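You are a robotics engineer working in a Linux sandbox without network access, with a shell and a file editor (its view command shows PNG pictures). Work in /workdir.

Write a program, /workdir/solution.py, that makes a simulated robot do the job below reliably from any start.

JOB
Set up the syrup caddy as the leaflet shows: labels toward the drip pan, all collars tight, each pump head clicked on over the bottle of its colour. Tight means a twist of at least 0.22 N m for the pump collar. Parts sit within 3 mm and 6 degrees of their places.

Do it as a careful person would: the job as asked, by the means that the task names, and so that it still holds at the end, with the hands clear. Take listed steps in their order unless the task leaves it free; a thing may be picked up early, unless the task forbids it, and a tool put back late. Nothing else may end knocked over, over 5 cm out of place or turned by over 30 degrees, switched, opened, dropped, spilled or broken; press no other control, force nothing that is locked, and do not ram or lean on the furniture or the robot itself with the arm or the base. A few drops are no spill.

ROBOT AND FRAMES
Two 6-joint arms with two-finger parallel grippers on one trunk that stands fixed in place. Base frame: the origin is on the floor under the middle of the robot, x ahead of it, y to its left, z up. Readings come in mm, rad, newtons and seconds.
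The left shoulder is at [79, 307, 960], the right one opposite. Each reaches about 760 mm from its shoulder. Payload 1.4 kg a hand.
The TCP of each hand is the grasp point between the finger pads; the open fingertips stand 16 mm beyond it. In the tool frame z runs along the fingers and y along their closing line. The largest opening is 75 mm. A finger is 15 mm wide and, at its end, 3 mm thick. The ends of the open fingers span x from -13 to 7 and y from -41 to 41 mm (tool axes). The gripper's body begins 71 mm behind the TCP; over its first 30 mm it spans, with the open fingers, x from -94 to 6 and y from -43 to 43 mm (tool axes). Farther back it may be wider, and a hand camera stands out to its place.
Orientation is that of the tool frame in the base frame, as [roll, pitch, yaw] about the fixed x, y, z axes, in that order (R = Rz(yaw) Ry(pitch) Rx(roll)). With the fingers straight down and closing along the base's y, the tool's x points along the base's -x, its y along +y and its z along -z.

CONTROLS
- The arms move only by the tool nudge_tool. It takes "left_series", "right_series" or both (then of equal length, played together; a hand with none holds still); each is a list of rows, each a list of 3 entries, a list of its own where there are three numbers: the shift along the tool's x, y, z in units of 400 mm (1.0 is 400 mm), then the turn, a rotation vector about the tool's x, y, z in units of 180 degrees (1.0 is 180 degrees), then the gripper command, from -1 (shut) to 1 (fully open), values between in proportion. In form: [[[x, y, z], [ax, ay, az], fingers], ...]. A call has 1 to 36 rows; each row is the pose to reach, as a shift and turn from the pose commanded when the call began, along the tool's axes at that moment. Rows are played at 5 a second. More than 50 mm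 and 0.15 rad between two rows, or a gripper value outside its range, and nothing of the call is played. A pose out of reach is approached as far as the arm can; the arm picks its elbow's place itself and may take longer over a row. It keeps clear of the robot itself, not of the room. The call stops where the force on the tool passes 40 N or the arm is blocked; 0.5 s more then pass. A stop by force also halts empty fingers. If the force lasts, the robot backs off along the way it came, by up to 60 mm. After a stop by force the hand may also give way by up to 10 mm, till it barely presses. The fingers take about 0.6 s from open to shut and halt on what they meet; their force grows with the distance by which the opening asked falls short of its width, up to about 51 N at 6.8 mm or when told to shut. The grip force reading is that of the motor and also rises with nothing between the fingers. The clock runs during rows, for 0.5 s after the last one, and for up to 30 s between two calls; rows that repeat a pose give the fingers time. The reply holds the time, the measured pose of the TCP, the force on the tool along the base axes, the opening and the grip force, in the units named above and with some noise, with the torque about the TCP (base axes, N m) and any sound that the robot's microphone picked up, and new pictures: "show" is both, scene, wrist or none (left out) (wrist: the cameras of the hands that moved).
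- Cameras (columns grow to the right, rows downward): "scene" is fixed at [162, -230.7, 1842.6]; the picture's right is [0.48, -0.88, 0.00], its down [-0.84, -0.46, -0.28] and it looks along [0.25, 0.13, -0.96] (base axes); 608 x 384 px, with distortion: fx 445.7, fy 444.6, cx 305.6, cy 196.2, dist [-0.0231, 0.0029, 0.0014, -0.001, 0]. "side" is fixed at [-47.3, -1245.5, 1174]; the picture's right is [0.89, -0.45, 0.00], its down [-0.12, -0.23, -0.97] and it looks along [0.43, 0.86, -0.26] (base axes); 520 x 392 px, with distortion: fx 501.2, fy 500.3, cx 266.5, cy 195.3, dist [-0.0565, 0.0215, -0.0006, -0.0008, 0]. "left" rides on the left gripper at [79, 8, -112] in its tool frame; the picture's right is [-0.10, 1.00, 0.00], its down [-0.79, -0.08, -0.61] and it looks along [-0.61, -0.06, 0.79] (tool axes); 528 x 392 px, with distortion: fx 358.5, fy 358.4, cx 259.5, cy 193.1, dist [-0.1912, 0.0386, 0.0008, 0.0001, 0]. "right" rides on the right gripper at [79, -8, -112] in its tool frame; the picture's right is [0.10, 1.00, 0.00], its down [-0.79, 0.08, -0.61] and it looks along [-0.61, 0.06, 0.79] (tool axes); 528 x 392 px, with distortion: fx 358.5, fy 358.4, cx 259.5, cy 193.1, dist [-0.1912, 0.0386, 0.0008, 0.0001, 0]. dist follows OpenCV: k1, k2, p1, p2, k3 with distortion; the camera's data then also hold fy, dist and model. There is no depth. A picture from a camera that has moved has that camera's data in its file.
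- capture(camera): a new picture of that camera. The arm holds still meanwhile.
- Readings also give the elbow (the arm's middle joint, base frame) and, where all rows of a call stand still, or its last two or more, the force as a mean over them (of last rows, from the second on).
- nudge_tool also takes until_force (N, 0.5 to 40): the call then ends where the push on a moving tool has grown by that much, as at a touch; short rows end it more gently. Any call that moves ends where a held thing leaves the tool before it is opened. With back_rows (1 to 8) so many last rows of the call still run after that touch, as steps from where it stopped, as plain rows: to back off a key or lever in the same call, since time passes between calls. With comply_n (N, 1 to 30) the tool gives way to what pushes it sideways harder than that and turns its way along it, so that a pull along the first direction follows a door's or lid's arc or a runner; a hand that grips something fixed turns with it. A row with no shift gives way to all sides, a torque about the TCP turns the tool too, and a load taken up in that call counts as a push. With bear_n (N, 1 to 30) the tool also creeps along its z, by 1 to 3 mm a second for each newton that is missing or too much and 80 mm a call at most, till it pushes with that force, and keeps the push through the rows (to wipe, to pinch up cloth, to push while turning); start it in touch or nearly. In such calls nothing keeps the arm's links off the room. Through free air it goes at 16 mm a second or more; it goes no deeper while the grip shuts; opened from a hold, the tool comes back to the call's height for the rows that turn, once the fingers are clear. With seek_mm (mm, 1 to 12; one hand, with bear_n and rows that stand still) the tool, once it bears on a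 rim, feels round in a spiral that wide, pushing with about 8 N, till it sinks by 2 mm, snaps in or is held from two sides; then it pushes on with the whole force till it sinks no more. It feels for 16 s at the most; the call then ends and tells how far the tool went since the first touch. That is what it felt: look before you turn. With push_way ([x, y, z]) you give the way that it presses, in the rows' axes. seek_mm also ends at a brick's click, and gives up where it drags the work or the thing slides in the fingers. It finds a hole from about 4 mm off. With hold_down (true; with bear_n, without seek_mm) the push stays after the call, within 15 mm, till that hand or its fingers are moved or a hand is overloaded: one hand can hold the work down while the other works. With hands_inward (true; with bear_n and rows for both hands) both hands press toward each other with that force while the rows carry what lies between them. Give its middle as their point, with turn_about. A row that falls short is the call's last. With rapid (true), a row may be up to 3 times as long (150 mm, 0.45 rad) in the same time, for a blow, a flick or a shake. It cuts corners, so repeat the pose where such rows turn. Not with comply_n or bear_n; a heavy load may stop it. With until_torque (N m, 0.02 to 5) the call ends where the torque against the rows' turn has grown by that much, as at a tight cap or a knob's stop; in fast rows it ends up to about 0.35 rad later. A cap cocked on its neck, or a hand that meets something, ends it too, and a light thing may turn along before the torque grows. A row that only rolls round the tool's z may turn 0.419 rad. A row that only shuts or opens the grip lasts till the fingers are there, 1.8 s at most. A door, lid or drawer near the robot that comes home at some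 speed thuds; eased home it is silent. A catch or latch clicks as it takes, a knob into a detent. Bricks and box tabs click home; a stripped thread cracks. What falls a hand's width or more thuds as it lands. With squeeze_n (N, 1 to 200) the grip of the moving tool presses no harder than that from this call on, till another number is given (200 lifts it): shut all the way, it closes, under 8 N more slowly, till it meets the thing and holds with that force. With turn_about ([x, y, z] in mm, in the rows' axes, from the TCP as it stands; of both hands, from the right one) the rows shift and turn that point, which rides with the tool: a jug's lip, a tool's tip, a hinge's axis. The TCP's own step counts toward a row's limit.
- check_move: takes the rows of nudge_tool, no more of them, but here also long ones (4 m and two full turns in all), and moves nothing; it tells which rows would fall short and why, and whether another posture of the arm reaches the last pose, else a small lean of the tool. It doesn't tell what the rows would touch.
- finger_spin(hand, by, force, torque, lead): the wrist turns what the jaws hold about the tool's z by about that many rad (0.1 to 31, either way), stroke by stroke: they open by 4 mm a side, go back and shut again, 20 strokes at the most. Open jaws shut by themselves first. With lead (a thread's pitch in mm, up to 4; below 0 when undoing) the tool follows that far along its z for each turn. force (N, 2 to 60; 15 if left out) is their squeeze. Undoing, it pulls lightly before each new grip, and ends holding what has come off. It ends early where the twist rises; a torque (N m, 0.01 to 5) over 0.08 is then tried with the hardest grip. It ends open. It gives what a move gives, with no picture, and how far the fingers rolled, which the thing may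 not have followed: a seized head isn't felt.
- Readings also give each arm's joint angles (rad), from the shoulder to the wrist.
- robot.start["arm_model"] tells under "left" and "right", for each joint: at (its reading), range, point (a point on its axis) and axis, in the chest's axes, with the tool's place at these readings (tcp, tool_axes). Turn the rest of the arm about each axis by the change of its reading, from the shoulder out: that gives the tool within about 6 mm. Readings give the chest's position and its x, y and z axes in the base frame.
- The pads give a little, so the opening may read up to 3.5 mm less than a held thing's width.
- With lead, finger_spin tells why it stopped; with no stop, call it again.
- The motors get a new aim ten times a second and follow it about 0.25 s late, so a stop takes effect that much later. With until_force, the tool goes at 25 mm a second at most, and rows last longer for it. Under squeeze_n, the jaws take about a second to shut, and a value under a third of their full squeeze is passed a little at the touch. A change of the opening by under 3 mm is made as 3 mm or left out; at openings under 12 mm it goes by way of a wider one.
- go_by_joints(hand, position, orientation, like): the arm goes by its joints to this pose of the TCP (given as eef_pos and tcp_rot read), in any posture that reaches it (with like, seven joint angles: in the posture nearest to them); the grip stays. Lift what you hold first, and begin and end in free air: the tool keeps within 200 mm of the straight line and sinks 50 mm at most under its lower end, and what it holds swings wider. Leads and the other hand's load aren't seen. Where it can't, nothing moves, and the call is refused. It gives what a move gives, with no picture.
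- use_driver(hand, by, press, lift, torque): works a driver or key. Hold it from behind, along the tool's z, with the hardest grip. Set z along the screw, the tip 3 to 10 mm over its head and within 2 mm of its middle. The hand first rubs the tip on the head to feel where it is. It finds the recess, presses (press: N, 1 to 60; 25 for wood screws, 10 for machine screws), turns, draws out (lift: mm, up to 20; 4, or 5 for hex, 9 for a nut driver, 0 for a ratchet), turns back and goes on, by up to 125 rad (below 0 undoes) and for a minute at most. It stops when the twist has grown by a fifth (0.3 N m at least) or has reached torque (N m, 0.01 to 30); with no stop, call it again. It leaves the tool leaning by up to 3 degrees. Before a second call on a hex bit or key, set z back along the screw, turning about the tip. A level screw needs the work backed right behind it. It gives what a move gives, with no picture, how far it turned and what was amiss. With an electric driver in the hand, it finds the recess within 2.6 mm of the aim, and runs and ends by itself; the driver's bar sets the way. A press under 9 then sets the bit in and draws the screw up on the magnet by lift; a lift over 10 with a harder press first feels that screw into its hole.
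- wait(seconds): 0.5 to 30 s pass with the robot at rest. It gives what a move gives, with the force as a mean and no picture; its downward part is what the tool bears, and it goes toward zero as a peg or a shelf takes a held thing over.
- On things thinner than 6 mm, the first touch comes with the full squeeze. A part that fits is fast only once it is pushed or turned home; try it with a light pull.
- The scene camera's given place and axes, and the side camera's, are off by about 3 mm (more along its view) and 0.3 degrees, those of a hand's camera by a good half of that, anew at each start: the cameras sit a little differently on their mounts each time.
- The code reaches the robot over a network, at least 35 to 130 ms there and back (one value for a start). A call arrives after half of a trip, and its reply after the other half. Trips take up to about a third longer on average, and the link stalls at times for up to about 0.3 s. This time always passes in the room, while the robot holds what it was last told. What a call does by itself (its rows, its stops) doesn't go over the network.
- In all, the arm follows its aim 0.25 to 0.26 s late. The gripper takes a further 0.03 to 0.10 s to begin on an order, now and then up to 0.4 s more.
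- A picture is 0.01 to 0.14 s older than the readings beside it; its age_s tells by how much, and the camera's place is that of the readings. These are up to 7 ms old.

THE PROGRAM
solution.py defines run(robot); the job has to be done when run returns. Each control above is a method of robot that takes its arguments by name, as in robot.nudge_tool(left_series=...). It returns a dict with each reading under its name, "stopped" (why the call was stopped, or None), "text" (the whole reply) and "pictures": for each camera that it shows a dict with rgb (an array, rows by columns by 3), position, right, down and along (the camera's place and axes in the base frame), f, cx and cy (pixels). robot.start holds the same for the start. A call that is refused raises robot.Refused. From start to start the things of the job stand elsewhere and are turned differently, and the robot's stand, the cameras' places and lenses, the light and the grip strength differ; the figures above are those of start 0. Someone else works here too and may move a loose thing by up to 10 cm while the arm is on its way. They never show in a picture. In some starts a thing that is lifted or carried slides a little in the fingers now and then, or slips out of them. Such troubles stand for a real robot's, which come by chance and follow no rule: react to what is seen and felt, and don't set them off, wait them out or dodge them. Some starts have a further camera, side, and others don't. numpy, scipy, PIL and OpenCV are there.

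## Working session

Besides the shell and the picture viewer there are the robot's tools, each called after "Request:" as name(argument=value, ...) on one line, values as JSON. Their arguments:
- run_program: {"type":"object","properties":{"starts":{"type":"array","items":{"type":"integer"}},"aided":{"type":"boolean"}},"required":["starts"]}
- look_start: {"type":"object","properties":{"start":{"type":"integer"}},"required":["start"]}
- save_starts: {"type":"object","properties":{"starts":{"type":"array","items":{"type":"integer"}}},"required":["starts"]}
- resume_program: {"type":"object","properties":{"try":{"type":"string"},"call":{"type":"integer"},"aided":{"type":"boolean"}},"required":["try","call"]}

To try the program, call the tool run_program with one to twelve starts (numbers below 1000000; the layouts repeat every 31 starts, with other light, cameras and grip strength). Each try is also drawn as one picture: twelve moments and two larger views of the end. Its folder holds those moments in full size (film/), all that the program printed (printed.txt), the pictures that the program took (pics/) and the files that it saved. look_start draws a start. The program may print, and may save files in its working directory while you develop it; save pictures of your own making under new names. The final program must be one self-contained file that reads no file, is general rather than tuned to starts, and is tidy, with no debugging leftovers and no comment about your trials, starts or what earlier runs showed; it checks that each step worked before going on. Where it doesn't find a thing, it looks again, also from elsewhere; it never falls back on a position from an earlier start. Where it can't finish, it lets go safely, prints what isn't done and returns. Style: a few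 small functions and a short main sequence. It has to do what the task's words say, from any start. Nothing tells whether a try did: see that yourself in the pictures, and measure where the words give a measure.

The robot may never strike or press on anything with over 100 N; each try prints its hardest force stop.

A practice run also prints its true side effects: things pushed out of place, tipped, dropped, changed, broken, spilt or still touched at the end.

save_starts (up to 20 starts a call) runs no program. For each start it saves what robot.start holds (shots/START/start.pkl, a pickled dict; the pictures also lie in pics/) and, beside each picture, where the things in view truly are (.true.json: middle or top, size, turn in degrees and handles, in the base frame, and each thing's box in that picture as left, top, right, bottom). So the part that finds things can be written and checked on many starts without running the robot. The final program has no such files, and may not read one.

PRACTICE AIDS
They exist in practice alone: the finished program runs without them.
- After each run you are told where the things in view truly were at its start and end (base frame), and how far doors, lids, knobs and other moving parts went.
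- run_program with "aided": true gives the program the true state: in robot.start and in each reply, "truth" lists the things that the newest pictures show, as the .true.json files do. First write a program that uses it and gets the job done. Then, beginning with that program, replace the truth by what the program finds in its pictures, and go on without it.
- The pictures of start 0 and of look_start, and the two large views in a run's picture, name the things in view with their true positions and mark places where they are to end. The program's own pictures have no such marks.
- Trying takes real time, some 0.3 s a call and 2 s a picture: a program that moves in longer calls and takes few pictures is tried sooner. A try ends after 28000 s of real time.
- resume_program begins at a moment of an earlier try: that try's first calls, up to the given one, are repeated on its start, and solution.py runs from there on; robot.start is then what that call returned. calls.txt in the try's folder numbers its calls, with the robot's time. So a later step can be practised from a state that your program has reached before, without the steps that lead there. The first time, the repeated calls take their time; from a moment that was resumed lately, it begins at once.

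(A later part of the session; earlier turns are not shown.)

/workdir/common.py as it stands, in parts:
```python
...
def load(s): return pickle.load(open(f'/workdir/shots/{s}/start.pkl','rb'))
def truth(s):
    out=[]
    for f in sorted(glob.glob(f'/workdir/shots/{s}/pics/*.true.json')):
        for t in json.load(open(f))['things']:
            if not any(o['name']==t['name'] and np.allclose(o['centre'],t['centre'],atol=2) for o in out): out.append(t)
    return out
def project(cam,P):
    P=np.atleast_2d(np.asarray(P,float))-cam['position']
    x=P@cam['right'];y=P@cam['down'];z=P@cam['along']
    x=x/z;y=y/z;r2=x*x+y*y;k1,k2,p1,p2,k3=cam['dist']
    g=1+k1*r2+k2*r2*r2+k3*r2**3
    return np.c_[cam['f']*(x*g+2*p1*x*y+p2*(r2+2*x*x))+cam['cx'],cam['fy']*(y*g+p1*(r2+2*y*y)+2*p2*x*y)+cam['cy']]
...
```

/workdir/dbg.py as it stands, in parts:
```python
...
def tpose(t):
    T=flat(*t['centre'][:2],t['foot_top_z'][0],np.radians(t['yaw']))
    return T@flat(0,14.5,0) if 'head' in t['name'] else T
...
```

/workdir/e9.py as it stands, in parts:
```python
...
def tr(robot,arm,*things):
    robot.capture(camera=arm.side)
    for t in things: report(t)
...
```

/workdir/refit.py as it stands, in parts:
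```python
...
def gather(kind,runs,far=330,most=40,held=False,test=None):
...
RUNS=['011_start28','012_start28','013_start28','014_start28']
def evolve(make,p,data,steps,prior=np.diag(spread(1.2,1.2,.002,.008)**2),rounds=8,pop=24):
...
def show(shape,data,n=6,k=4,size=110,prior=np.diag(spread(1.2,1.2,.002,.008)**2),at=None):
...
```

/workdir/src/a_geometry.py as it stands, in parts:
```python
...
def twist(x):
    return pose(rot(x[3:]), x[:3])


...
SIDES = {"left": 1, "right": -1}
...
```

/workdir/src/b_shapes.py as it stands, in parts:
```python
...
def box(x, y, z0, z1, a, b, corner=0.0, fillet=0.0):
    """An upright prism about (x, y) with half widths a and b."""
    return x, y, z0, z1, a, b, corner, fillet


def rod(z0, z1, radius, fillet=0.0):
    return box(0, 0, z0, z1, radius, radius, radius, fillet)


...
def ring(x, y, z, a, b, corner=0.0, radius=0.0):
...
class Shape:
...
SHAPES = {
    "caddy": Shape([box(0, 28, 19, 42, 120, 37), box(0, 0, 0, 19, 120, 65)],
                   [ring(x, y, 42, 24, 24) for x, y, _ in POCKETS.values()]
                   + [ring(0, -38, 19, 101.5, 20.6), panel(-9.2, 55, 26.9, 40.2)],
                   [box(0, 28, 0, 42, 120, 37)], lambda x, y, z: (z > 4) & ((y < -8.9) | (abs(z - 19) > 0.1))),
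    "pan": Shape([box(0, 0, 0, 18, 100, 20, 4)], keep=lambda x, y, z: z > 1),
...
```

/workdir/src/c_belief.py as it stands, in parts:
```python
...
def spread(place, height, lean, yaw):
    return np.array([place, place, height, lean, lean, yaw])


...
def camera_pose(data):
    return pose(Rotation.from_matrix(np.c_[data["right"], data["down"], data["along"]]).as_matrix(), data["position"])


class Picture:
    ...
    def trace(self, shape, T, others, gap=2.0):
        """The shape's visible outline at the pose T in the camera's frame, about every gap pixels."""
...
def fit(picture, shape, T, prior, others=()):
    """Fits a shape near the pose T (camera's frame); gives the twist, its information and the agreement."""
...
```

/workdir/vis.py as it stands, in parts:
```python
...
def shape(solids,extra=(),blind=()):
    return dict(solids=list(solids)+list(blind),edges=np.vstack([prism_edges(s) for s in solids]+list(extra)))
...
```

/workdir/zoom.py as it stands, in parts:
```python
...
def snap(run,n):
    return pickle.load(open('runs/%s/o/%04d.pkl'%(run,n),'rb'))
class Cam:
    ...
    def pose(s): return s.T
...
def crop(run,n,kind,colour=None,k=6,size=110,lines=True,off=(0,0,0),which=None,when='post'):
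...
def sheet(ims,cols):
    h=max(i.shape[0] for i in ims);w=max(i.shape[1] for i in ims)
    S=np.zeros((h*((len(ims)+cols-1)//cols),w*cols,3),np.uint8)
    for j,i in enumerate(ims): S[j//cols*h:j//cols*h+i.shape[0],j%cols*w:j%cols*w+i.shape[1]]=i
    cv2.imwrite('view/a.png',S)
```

View /workdir/view/a.png

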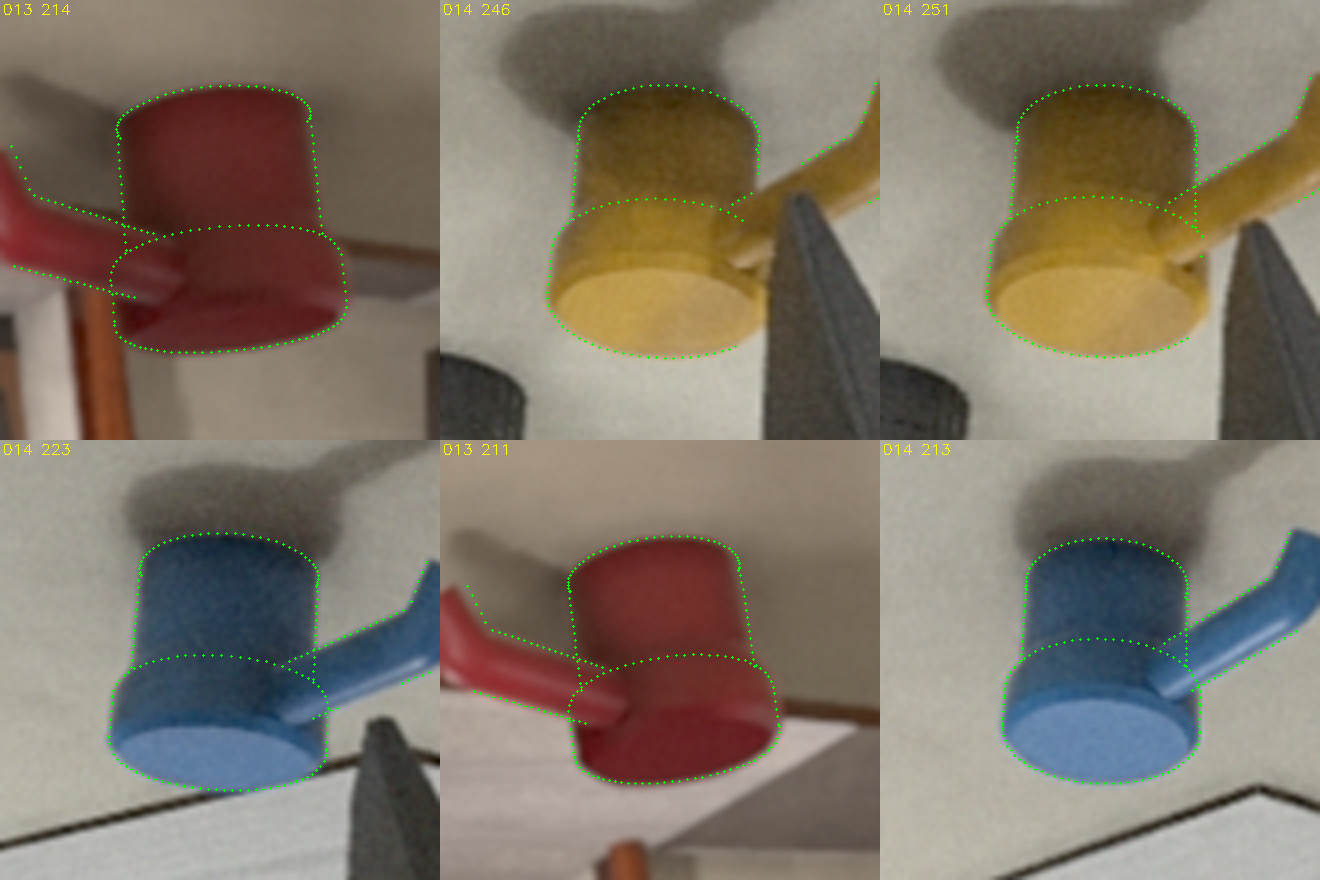

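```bash
cd /workdir && cat > t17.py <<'E'
from refit import *
def bottle(a,c,h,f,r0,h0,r1,h1,r2,r3):
    return Shape([box(0,0,0,h,a,a,max(c,f),f),rod(h,h0,r0),rod(h0,h1,r1),rod(h1,126,r2)],[ring(0,0,126,r3,r3,r3)])
D=gather('bottle',RUNS[:1],330,30);print(len(D))
p=evolve(bottle,dict(a=23,c=4,h=105.5,f=3.5,r0=15.3,h0=109,r1=12.5,h1=118,r2=13.3,r3=9),D,dict(a=.3,c=1,h=1,f=1,r0=.5,h0=1,r1=.4,h1=1,r2=.4,r3=.7),rounds=12,pop=28)
show(bottle(**p),D,k=3,size=146,at=(0,0,105))
E
time python3 t17.py
```

```text
0
numpy/_core/fromnumeric.py:3860: RuntimeWarning: Mean of empty slice.
  return _methods._mean(a, axis=axis, dtype=dtype,
numpy/_core/_methods.py:144: RuntimeWarning: invalid value encountered in scalar divide
  ret = ret.dtype.type(ret / rcount)
Traceback (most recent call last):
  File "/workdir/t17.py", line 5, in <module>
    p=evolve(bottle,dict(a=23,c=4,h=105.5,f=3.5,r0=15.3,h0=109,r1=12.5,h1=118,r2=13.3,r3=9),D,dict(a=.3,c=1,h=1,f=1,r0=.5,h0=1,r1=.4,h1=1,r2=.4,r3=.7),rounds=12,pop=28)
  File "/workdir/refit.py", line 56, in evolve
    print(round(max(sc),3),P(m),'mean x',np.mean(xs,0)*[1,1,1,57,57,57],flush=True);return P(m)
                                         ~~~~~~~~~~~~~^~~~~~~~~~~~~~~~~
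TypeError: can't multiply sequence by non-int of type 'numpy.float64'

real	0m1.117s
user	0m1.262s
sys	0m0.043s
```

View /workdir/view/a.png

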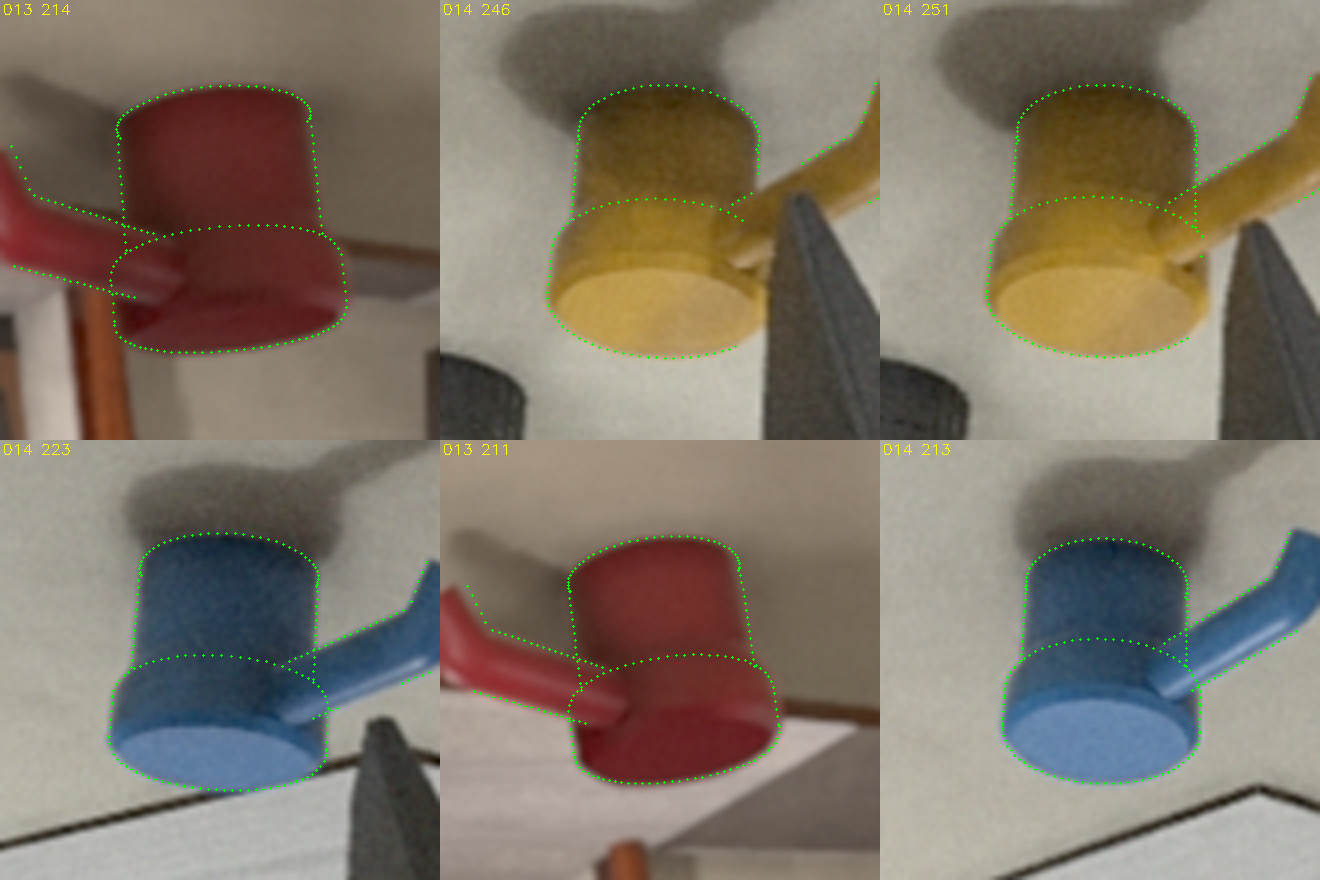

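```bash
cd /workdir && ls runs/011_start28/o | head -3; cat > t17.py <<'E'
from refit import *
def bottle(a,c,h,f,r0,h0,r1,h1,r2,r3):
    return Shape([box(0,0,0,h,a,a,max(c,f),f),rod(h,h0,r0),rod(h0,h1,r1),rod(h1,126,r2)],[ring(0,0,126,r3,r3,r3)])
D=gather('bottle',RUNS[1:2],330,400);D=[d for d in D if not any(k=='pump' and norm((inv(d[1])@P)[:2,3])<15 and (inv(d[1])@P)[2,3]<60 for k,P in d[2])];D=D[::1+len(D)//30];print(len(D))
p=evolve(bottle,dict(a=23,c=4,h=105.5,f=3.5,r0=15.3,h0=109,r1=12.5,h1=118,r2=13.3,r3=9),D,dict(a=.3,c=1,h=1,f=1,r0=.5,h0=1,r1=.4,h1=1,r2=.4,r3=.7),rounds=12,pop=28)
show(bottle(**p),D,k=3,size=146,at=(0,0,105))
E
time python3 t17.py
```

```text
0007.jpg
0009.jpg
0011.jpg
25
0.374 {'a': 22.51, 'c': 3.22, 'h': 106.49, 'f': 3.31, 'r0': 14.96, 'h0': 109.78, 'r1': 11.92, 'h1': 118.14, 'r2': 13.01, 'r3': 8.48} mean x [ 0.59  0.   -0.58  0.    0.01 -0.04]
real	1m11.734s
user	1m15.659s
sys	0m0.260s
```

View /workdir/view/a.png

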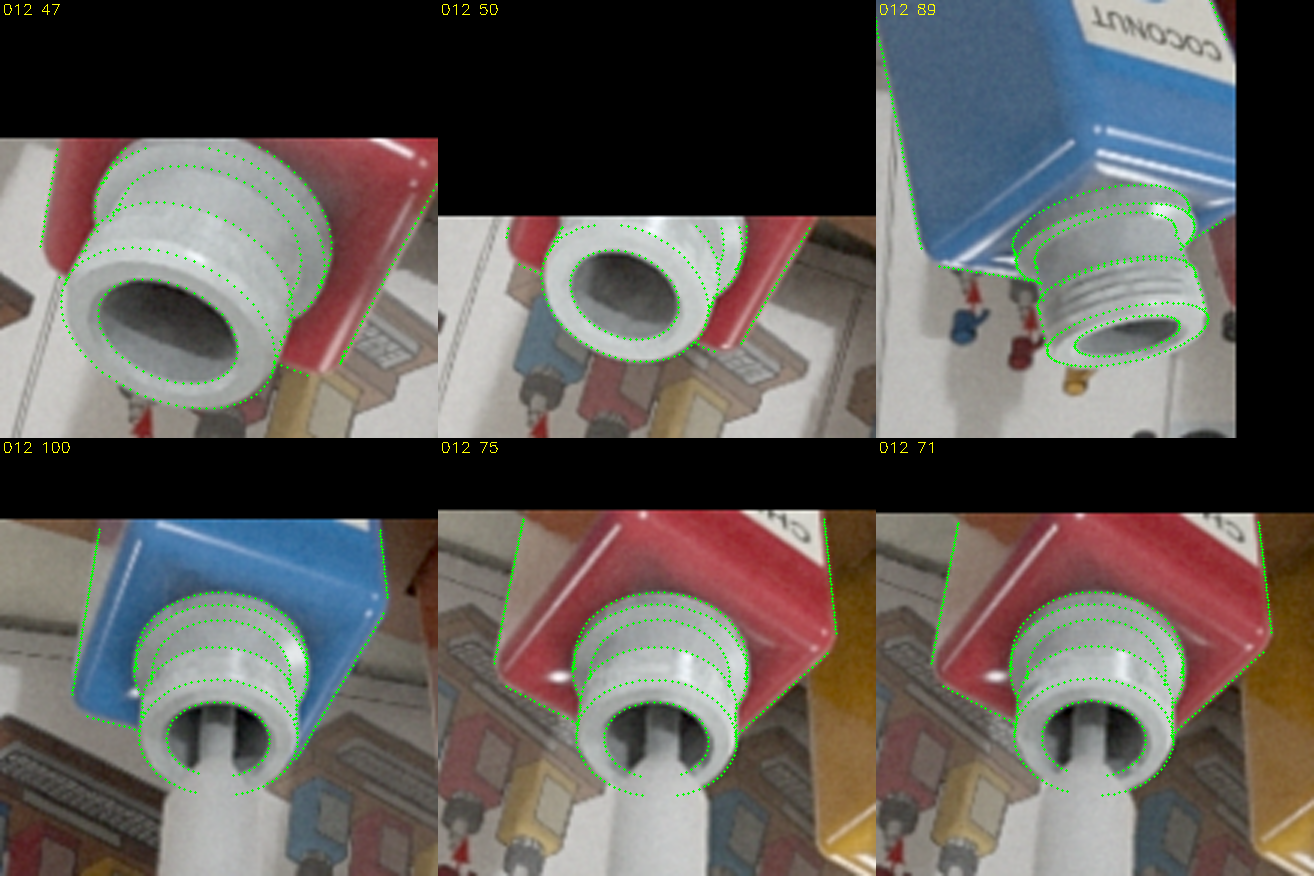

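```bash
cd /workdir && python3 -c "
from refit import *
R='012_start28'
import glob
ns=[int(f[-8:-4]) for f in sorted(glob.glob('runs/'+R+'/o/*.pkl'))];print(ns)
ims=[]
for n in ns[6:16:1]:
    d=snap(R,n);ims.append(cv2.resize(cv2.imread('runs/%s/o/%04d.jpg'%(R,n)),None,fx=.5,fy=.5,interpolation=cv2.INTER_AREA));cv2.putText(ims[-1],str(n),(2,14),0,.5,(0,255,255),1)
sheet(ims[:9],3)"
```

```text
[11, 13, 15, 18, 20, 22, 25, 27, 30, 32, 34, 39, 41, 45, 47, 50, 53, 56, 60, 62, 64, 69, 71, 75, 77, 80, 83, 85, 89, 91, 93, 98, 100, 102, 104, 107, 110, 113, 116, 118, 120, 125, 130, 132, 134, 139, 144, 148, 150, 153]
```

View /workdir/view/a.png

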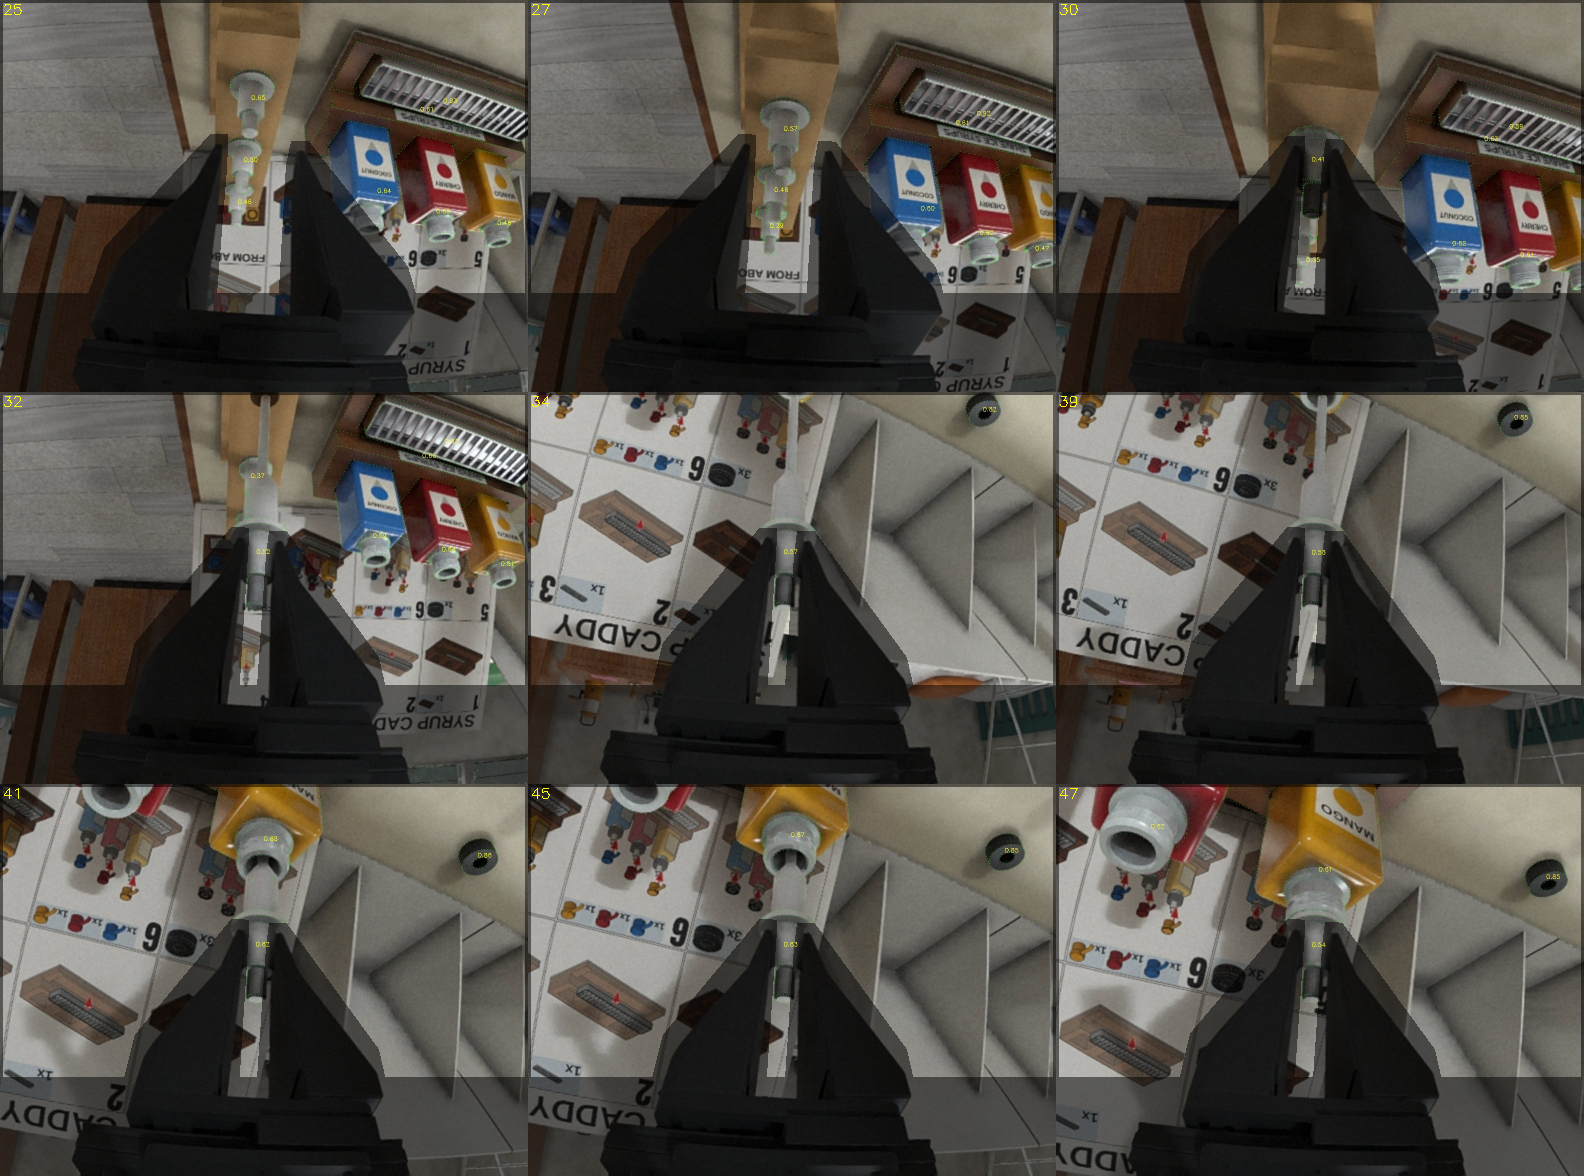

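```bash
cd /workdir && cat > t18.py <<'E'
from refit import *
def pump(rf,hf,rb,hb,rs,rl,zl,rt):
    return Shape([rod(100,hf,rf),rod(hf,hb,rb),rod(hb,134,rs),rod(zl,100,rl),rod(0,zl-4,rt)])
D=[]
for n in (32,34,39,41,45,62,64,69,71,75,91,93,98,100):
    d=snap('012_start28',n);p=d['post'];back=inv(p['cam']);t=[t for t in p['things'] if t[3]]
    if t: D.append((Picture(d['data'],Cam(p['cam'],p['mount']),p['opening']),back@t[0][2],[(o[0],back@o[2]) for o in p['things'] if o is not t[0]],('012',n)))
D+=gather('pump',RUNS[1:],200,14)
pr=np.diag(spread(1,1,.01,.008)**2)
p=evolve(pump,dict(rf=12,hf=102.4,rb=7,hb=122,rs=4.05,rl=7.3,zl=72,rt=2.2),D,dict(rf=.3,hf=.4,rb=.2,hb=.6,rs=.2,rl=.4,zl=3,rt=.3),pr,rounds=9,pop=24)
show(pump(**p),D[0:14:5],3,k=2,size=220,at=(0,0,75),prior=pr);A=cv2.imread('view/a.png')
ims=[A[:,i*440:i*440+440] for i in range(3)]
ims+=[crop('012_start28',n,'rack',None,2,220,off=(0,0,0)) for n in (18,20,22)]
sheet(ims,3)
E
time python3 t18.py
```

```text
0.365 {'rf': 12.18, 'hf': 102.6, 'rb': 6.96, 'hb': 122.55, 'rs': 4.01, 'rl': 7.55, 'zl': 71.7, 'rt': 2.65} mean x [-0.11  0.16  0.05  0.03 -0.03 -0.  ]Traceback (most recent call last):
  File "/workdir/t18.py", line 13, in <module>
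    ims+=[crop('012_start28',n,'rack',None,2,220,off=(0,0,0)) for n in (18,20,22)]
          ~~~~^^^^^^^^^^^^^^^^^^^^^^^^^^^^^^^^^^^^^^^^^^^^^^^
  File "/workdir/zoom.py", line 12, in crop
    i=which if which is not None else int(np.argmin([norm(u-[260,190]) for u in uvs]));u=uvs[i]
                                          ~~~~~~~~~^^^^^^^^^^^^^^^^^^^^^^^^^^^^^^^^^^
    return _wrapfunc(a, 'argmin', axis=axis, out=out, **kwds)
    return _wrapit(obj, method, *args, **kwds)
    result = getattr(arr, method)(*args, **kwds)
ValueError: attempt to get argmin of an empty sequence

real	0m46.935s
user	0m49.759s
sys	0m0.309s
```

View /workdir/view/a.png

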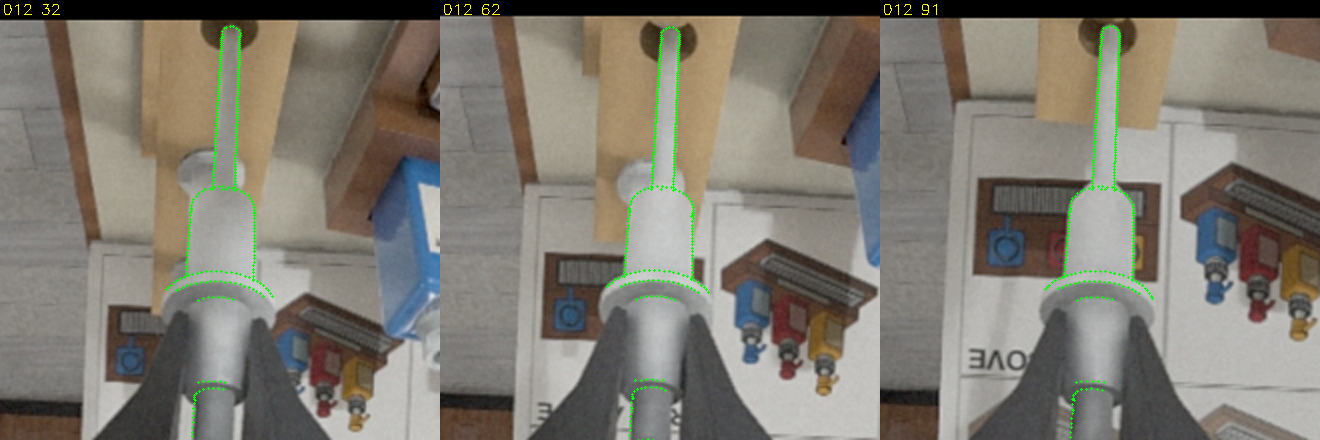

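```bash
cd /workdir && cat > t19.py <<'E'
from refit import *
C=[]
for s in range(40):
    st=common.load(s);tr=[t for t in common.truth(s) if t['name']=='pump rack']
    if not tr: continue
    for cam,d in st['pictures'].items():
        c=np.array(tr[0]['centre']);u=common.project(d,c)[0];dist=(c-d['position'])@d['along']
        if dist>0 and 70<u[0]<d['rgb'].shape[1]-70 and 60<u[1]<(260 if cam in SIDES else d['rgb'].shape[0]-60): C.append((dist/d['f'],s,cam,u))
print(tr[0]);C.sort(key=lambda v:v[0]);print([(round(c[0],2),c[1],c[2]) for c in C[:14]])
ims=[]
for r,s,cam,u in C[:4]+[c for c in C if c[2]=='side'][:2]:
    d=common.load(s)['pictures'][cam];size=int(260/r);x0,y0=int(u[0]-size/2),int(u[1]-size/2);k=440/size
    rgb=np.pad(d['rgb'],((300,300),(300,300),(0,0)))[y0+300:y0+300+size,x0+300:x0+300+size,::-1];im=cv2.resize(rgb,(440,440),interpolation=cv2.INTER_CUBIC)
    T=tpose([t for t in common.truth(s) if t['name']=='pump rack'][0]);pic=Picture(d,None)
    for a,b in pic.trace(SHAPES['rack'],inv(camera_pose(d))@T,[],4)[0]: cv2.circle(im,(int((a-x0+.5)*k),int((b-y0+.5)*k)),1,(0,255,0),-1)
    ims.append(im)
sheet(ims,3)
E
python3 t19.py
```

```text
{'name': 'pump rack', 'centre': [475.0, -477.0, 796.0], 'size': [190.0, 70.0, 112.0], 'yaw': -7.0, 'tilt': 0, 'foot_top_z': [740.0, 852.0], 'box': [-25, 185, 25, 316]}
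[(np.float64(0.94), 37, 'right'), (np.float64(0.97), 18, 'right'), (np.float64(1.01), 5, 'right'), (np.float64(1.03), 22, 'right'), (np.float64(1.05), 7, 'right'), (np.float64(1.07), 38, 'right'), (np.float64(1.09), 11, 'right'), (np.float64(1.12), 8, 'right'), (np.float64(1.14), 1, 'right'), (np.float64(1.14), 27, 'right'), (np.float64(1.17), 32, 'right'), (np.float64(1.17), 25, 'right'), (np.float64(1.18), 26, 'right'), (np.float64(1.22), 20, 'right')]
```

View /workdir/view/a.png

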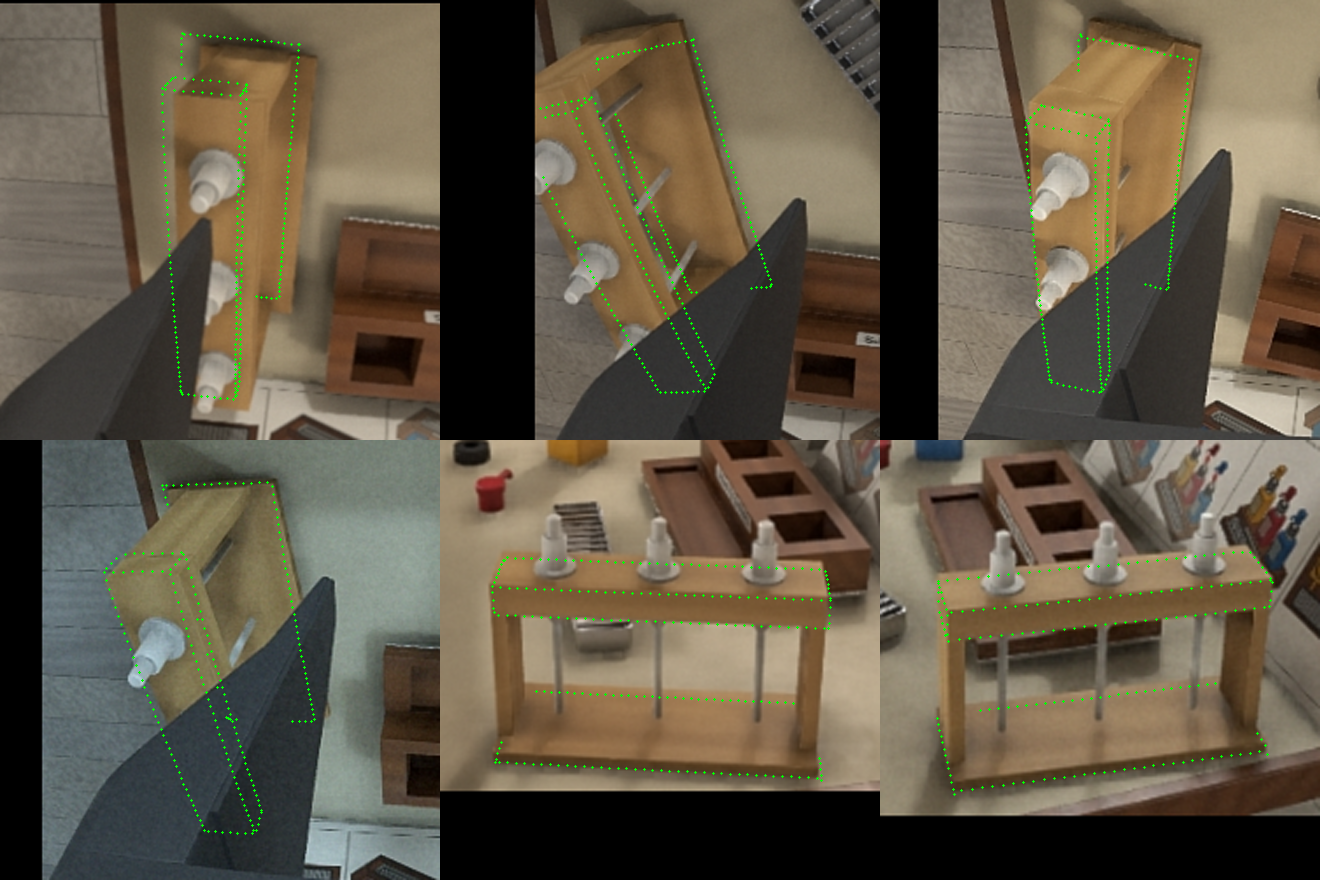

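```bash
cd /workdir && cat > t19.py <<'E'
from refit import *
D=[]
for s in range(40):
    st=common.load(s);tr=[t for t in common.truth(s) if t['name']=='pump rack']
    if not tr: continue
    for cam,d in st['pictures'].items():
        c=np.array(tr[0]['centre']);u=common.project(d,c)[0];dist=(c-d['position'])@d['along']
        if cam!='scene' and dist>0 and 70<u[0]<d['rgb'].shape[1]-70 and 60<u[1]<(260 if cam in SIDES else d['rgb'].shape[0]-60):
            T=inv(camera_pose(d))@tpose(tr[0])
            if cam=='side': pic=Picture(d,None)
            else:
                R=pose(Rotation.from_euler('xyz',st[cam+'_tcp_rot']).as_matrix(),st[cam+'_eef_pos']);pic=Picture(d,Cam(None,inv(R)@camera_pose(d)),75)
            f=fit(pic,SHAPES['rack'],T,np.diag((spread(12,12,.03,.03) if cam!='side' else spread(5,5,.005,.005))**2))
            if f and f[3]>.3: D.append((pic,T@twist(f[0]),[],(cam,s)))
print(len(D))
def rack(w,z,hb,t,wl):
    return Shape([box(0,0,z,112,95,w),box(0,0,0,hb,95,35)]+[box(x*(95-t/2),0,hb,z,t/2,wl) for x in(-1,1)],keep=lambda x,y,z:z>2)
pr=np.diag(spread(3,3,.015,.015)**2)
p=evolve(rack,dict(w=19,z=96,hb=7,t=10,wl=19),D[::1+len(D)//20],dict(w=1.2,z=2,hb=1.5,t=1.5,wl=1.2),pr,rounds=9,pop=20)
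show(rack(**p),D,k=2,size=220,prior=pr)
E
time python3 t19.py
```

```text
37
0.356 {'w': 19.87, 'z': 92.03, 'hb': 7.77, 't': 9.36, 'wl': 19.95} mean x [-0.2  -0.47 -0.04  0.07  0.03  0.03]
real	0m21.185s
user	0m25.247s
sys	0m0.364s
```

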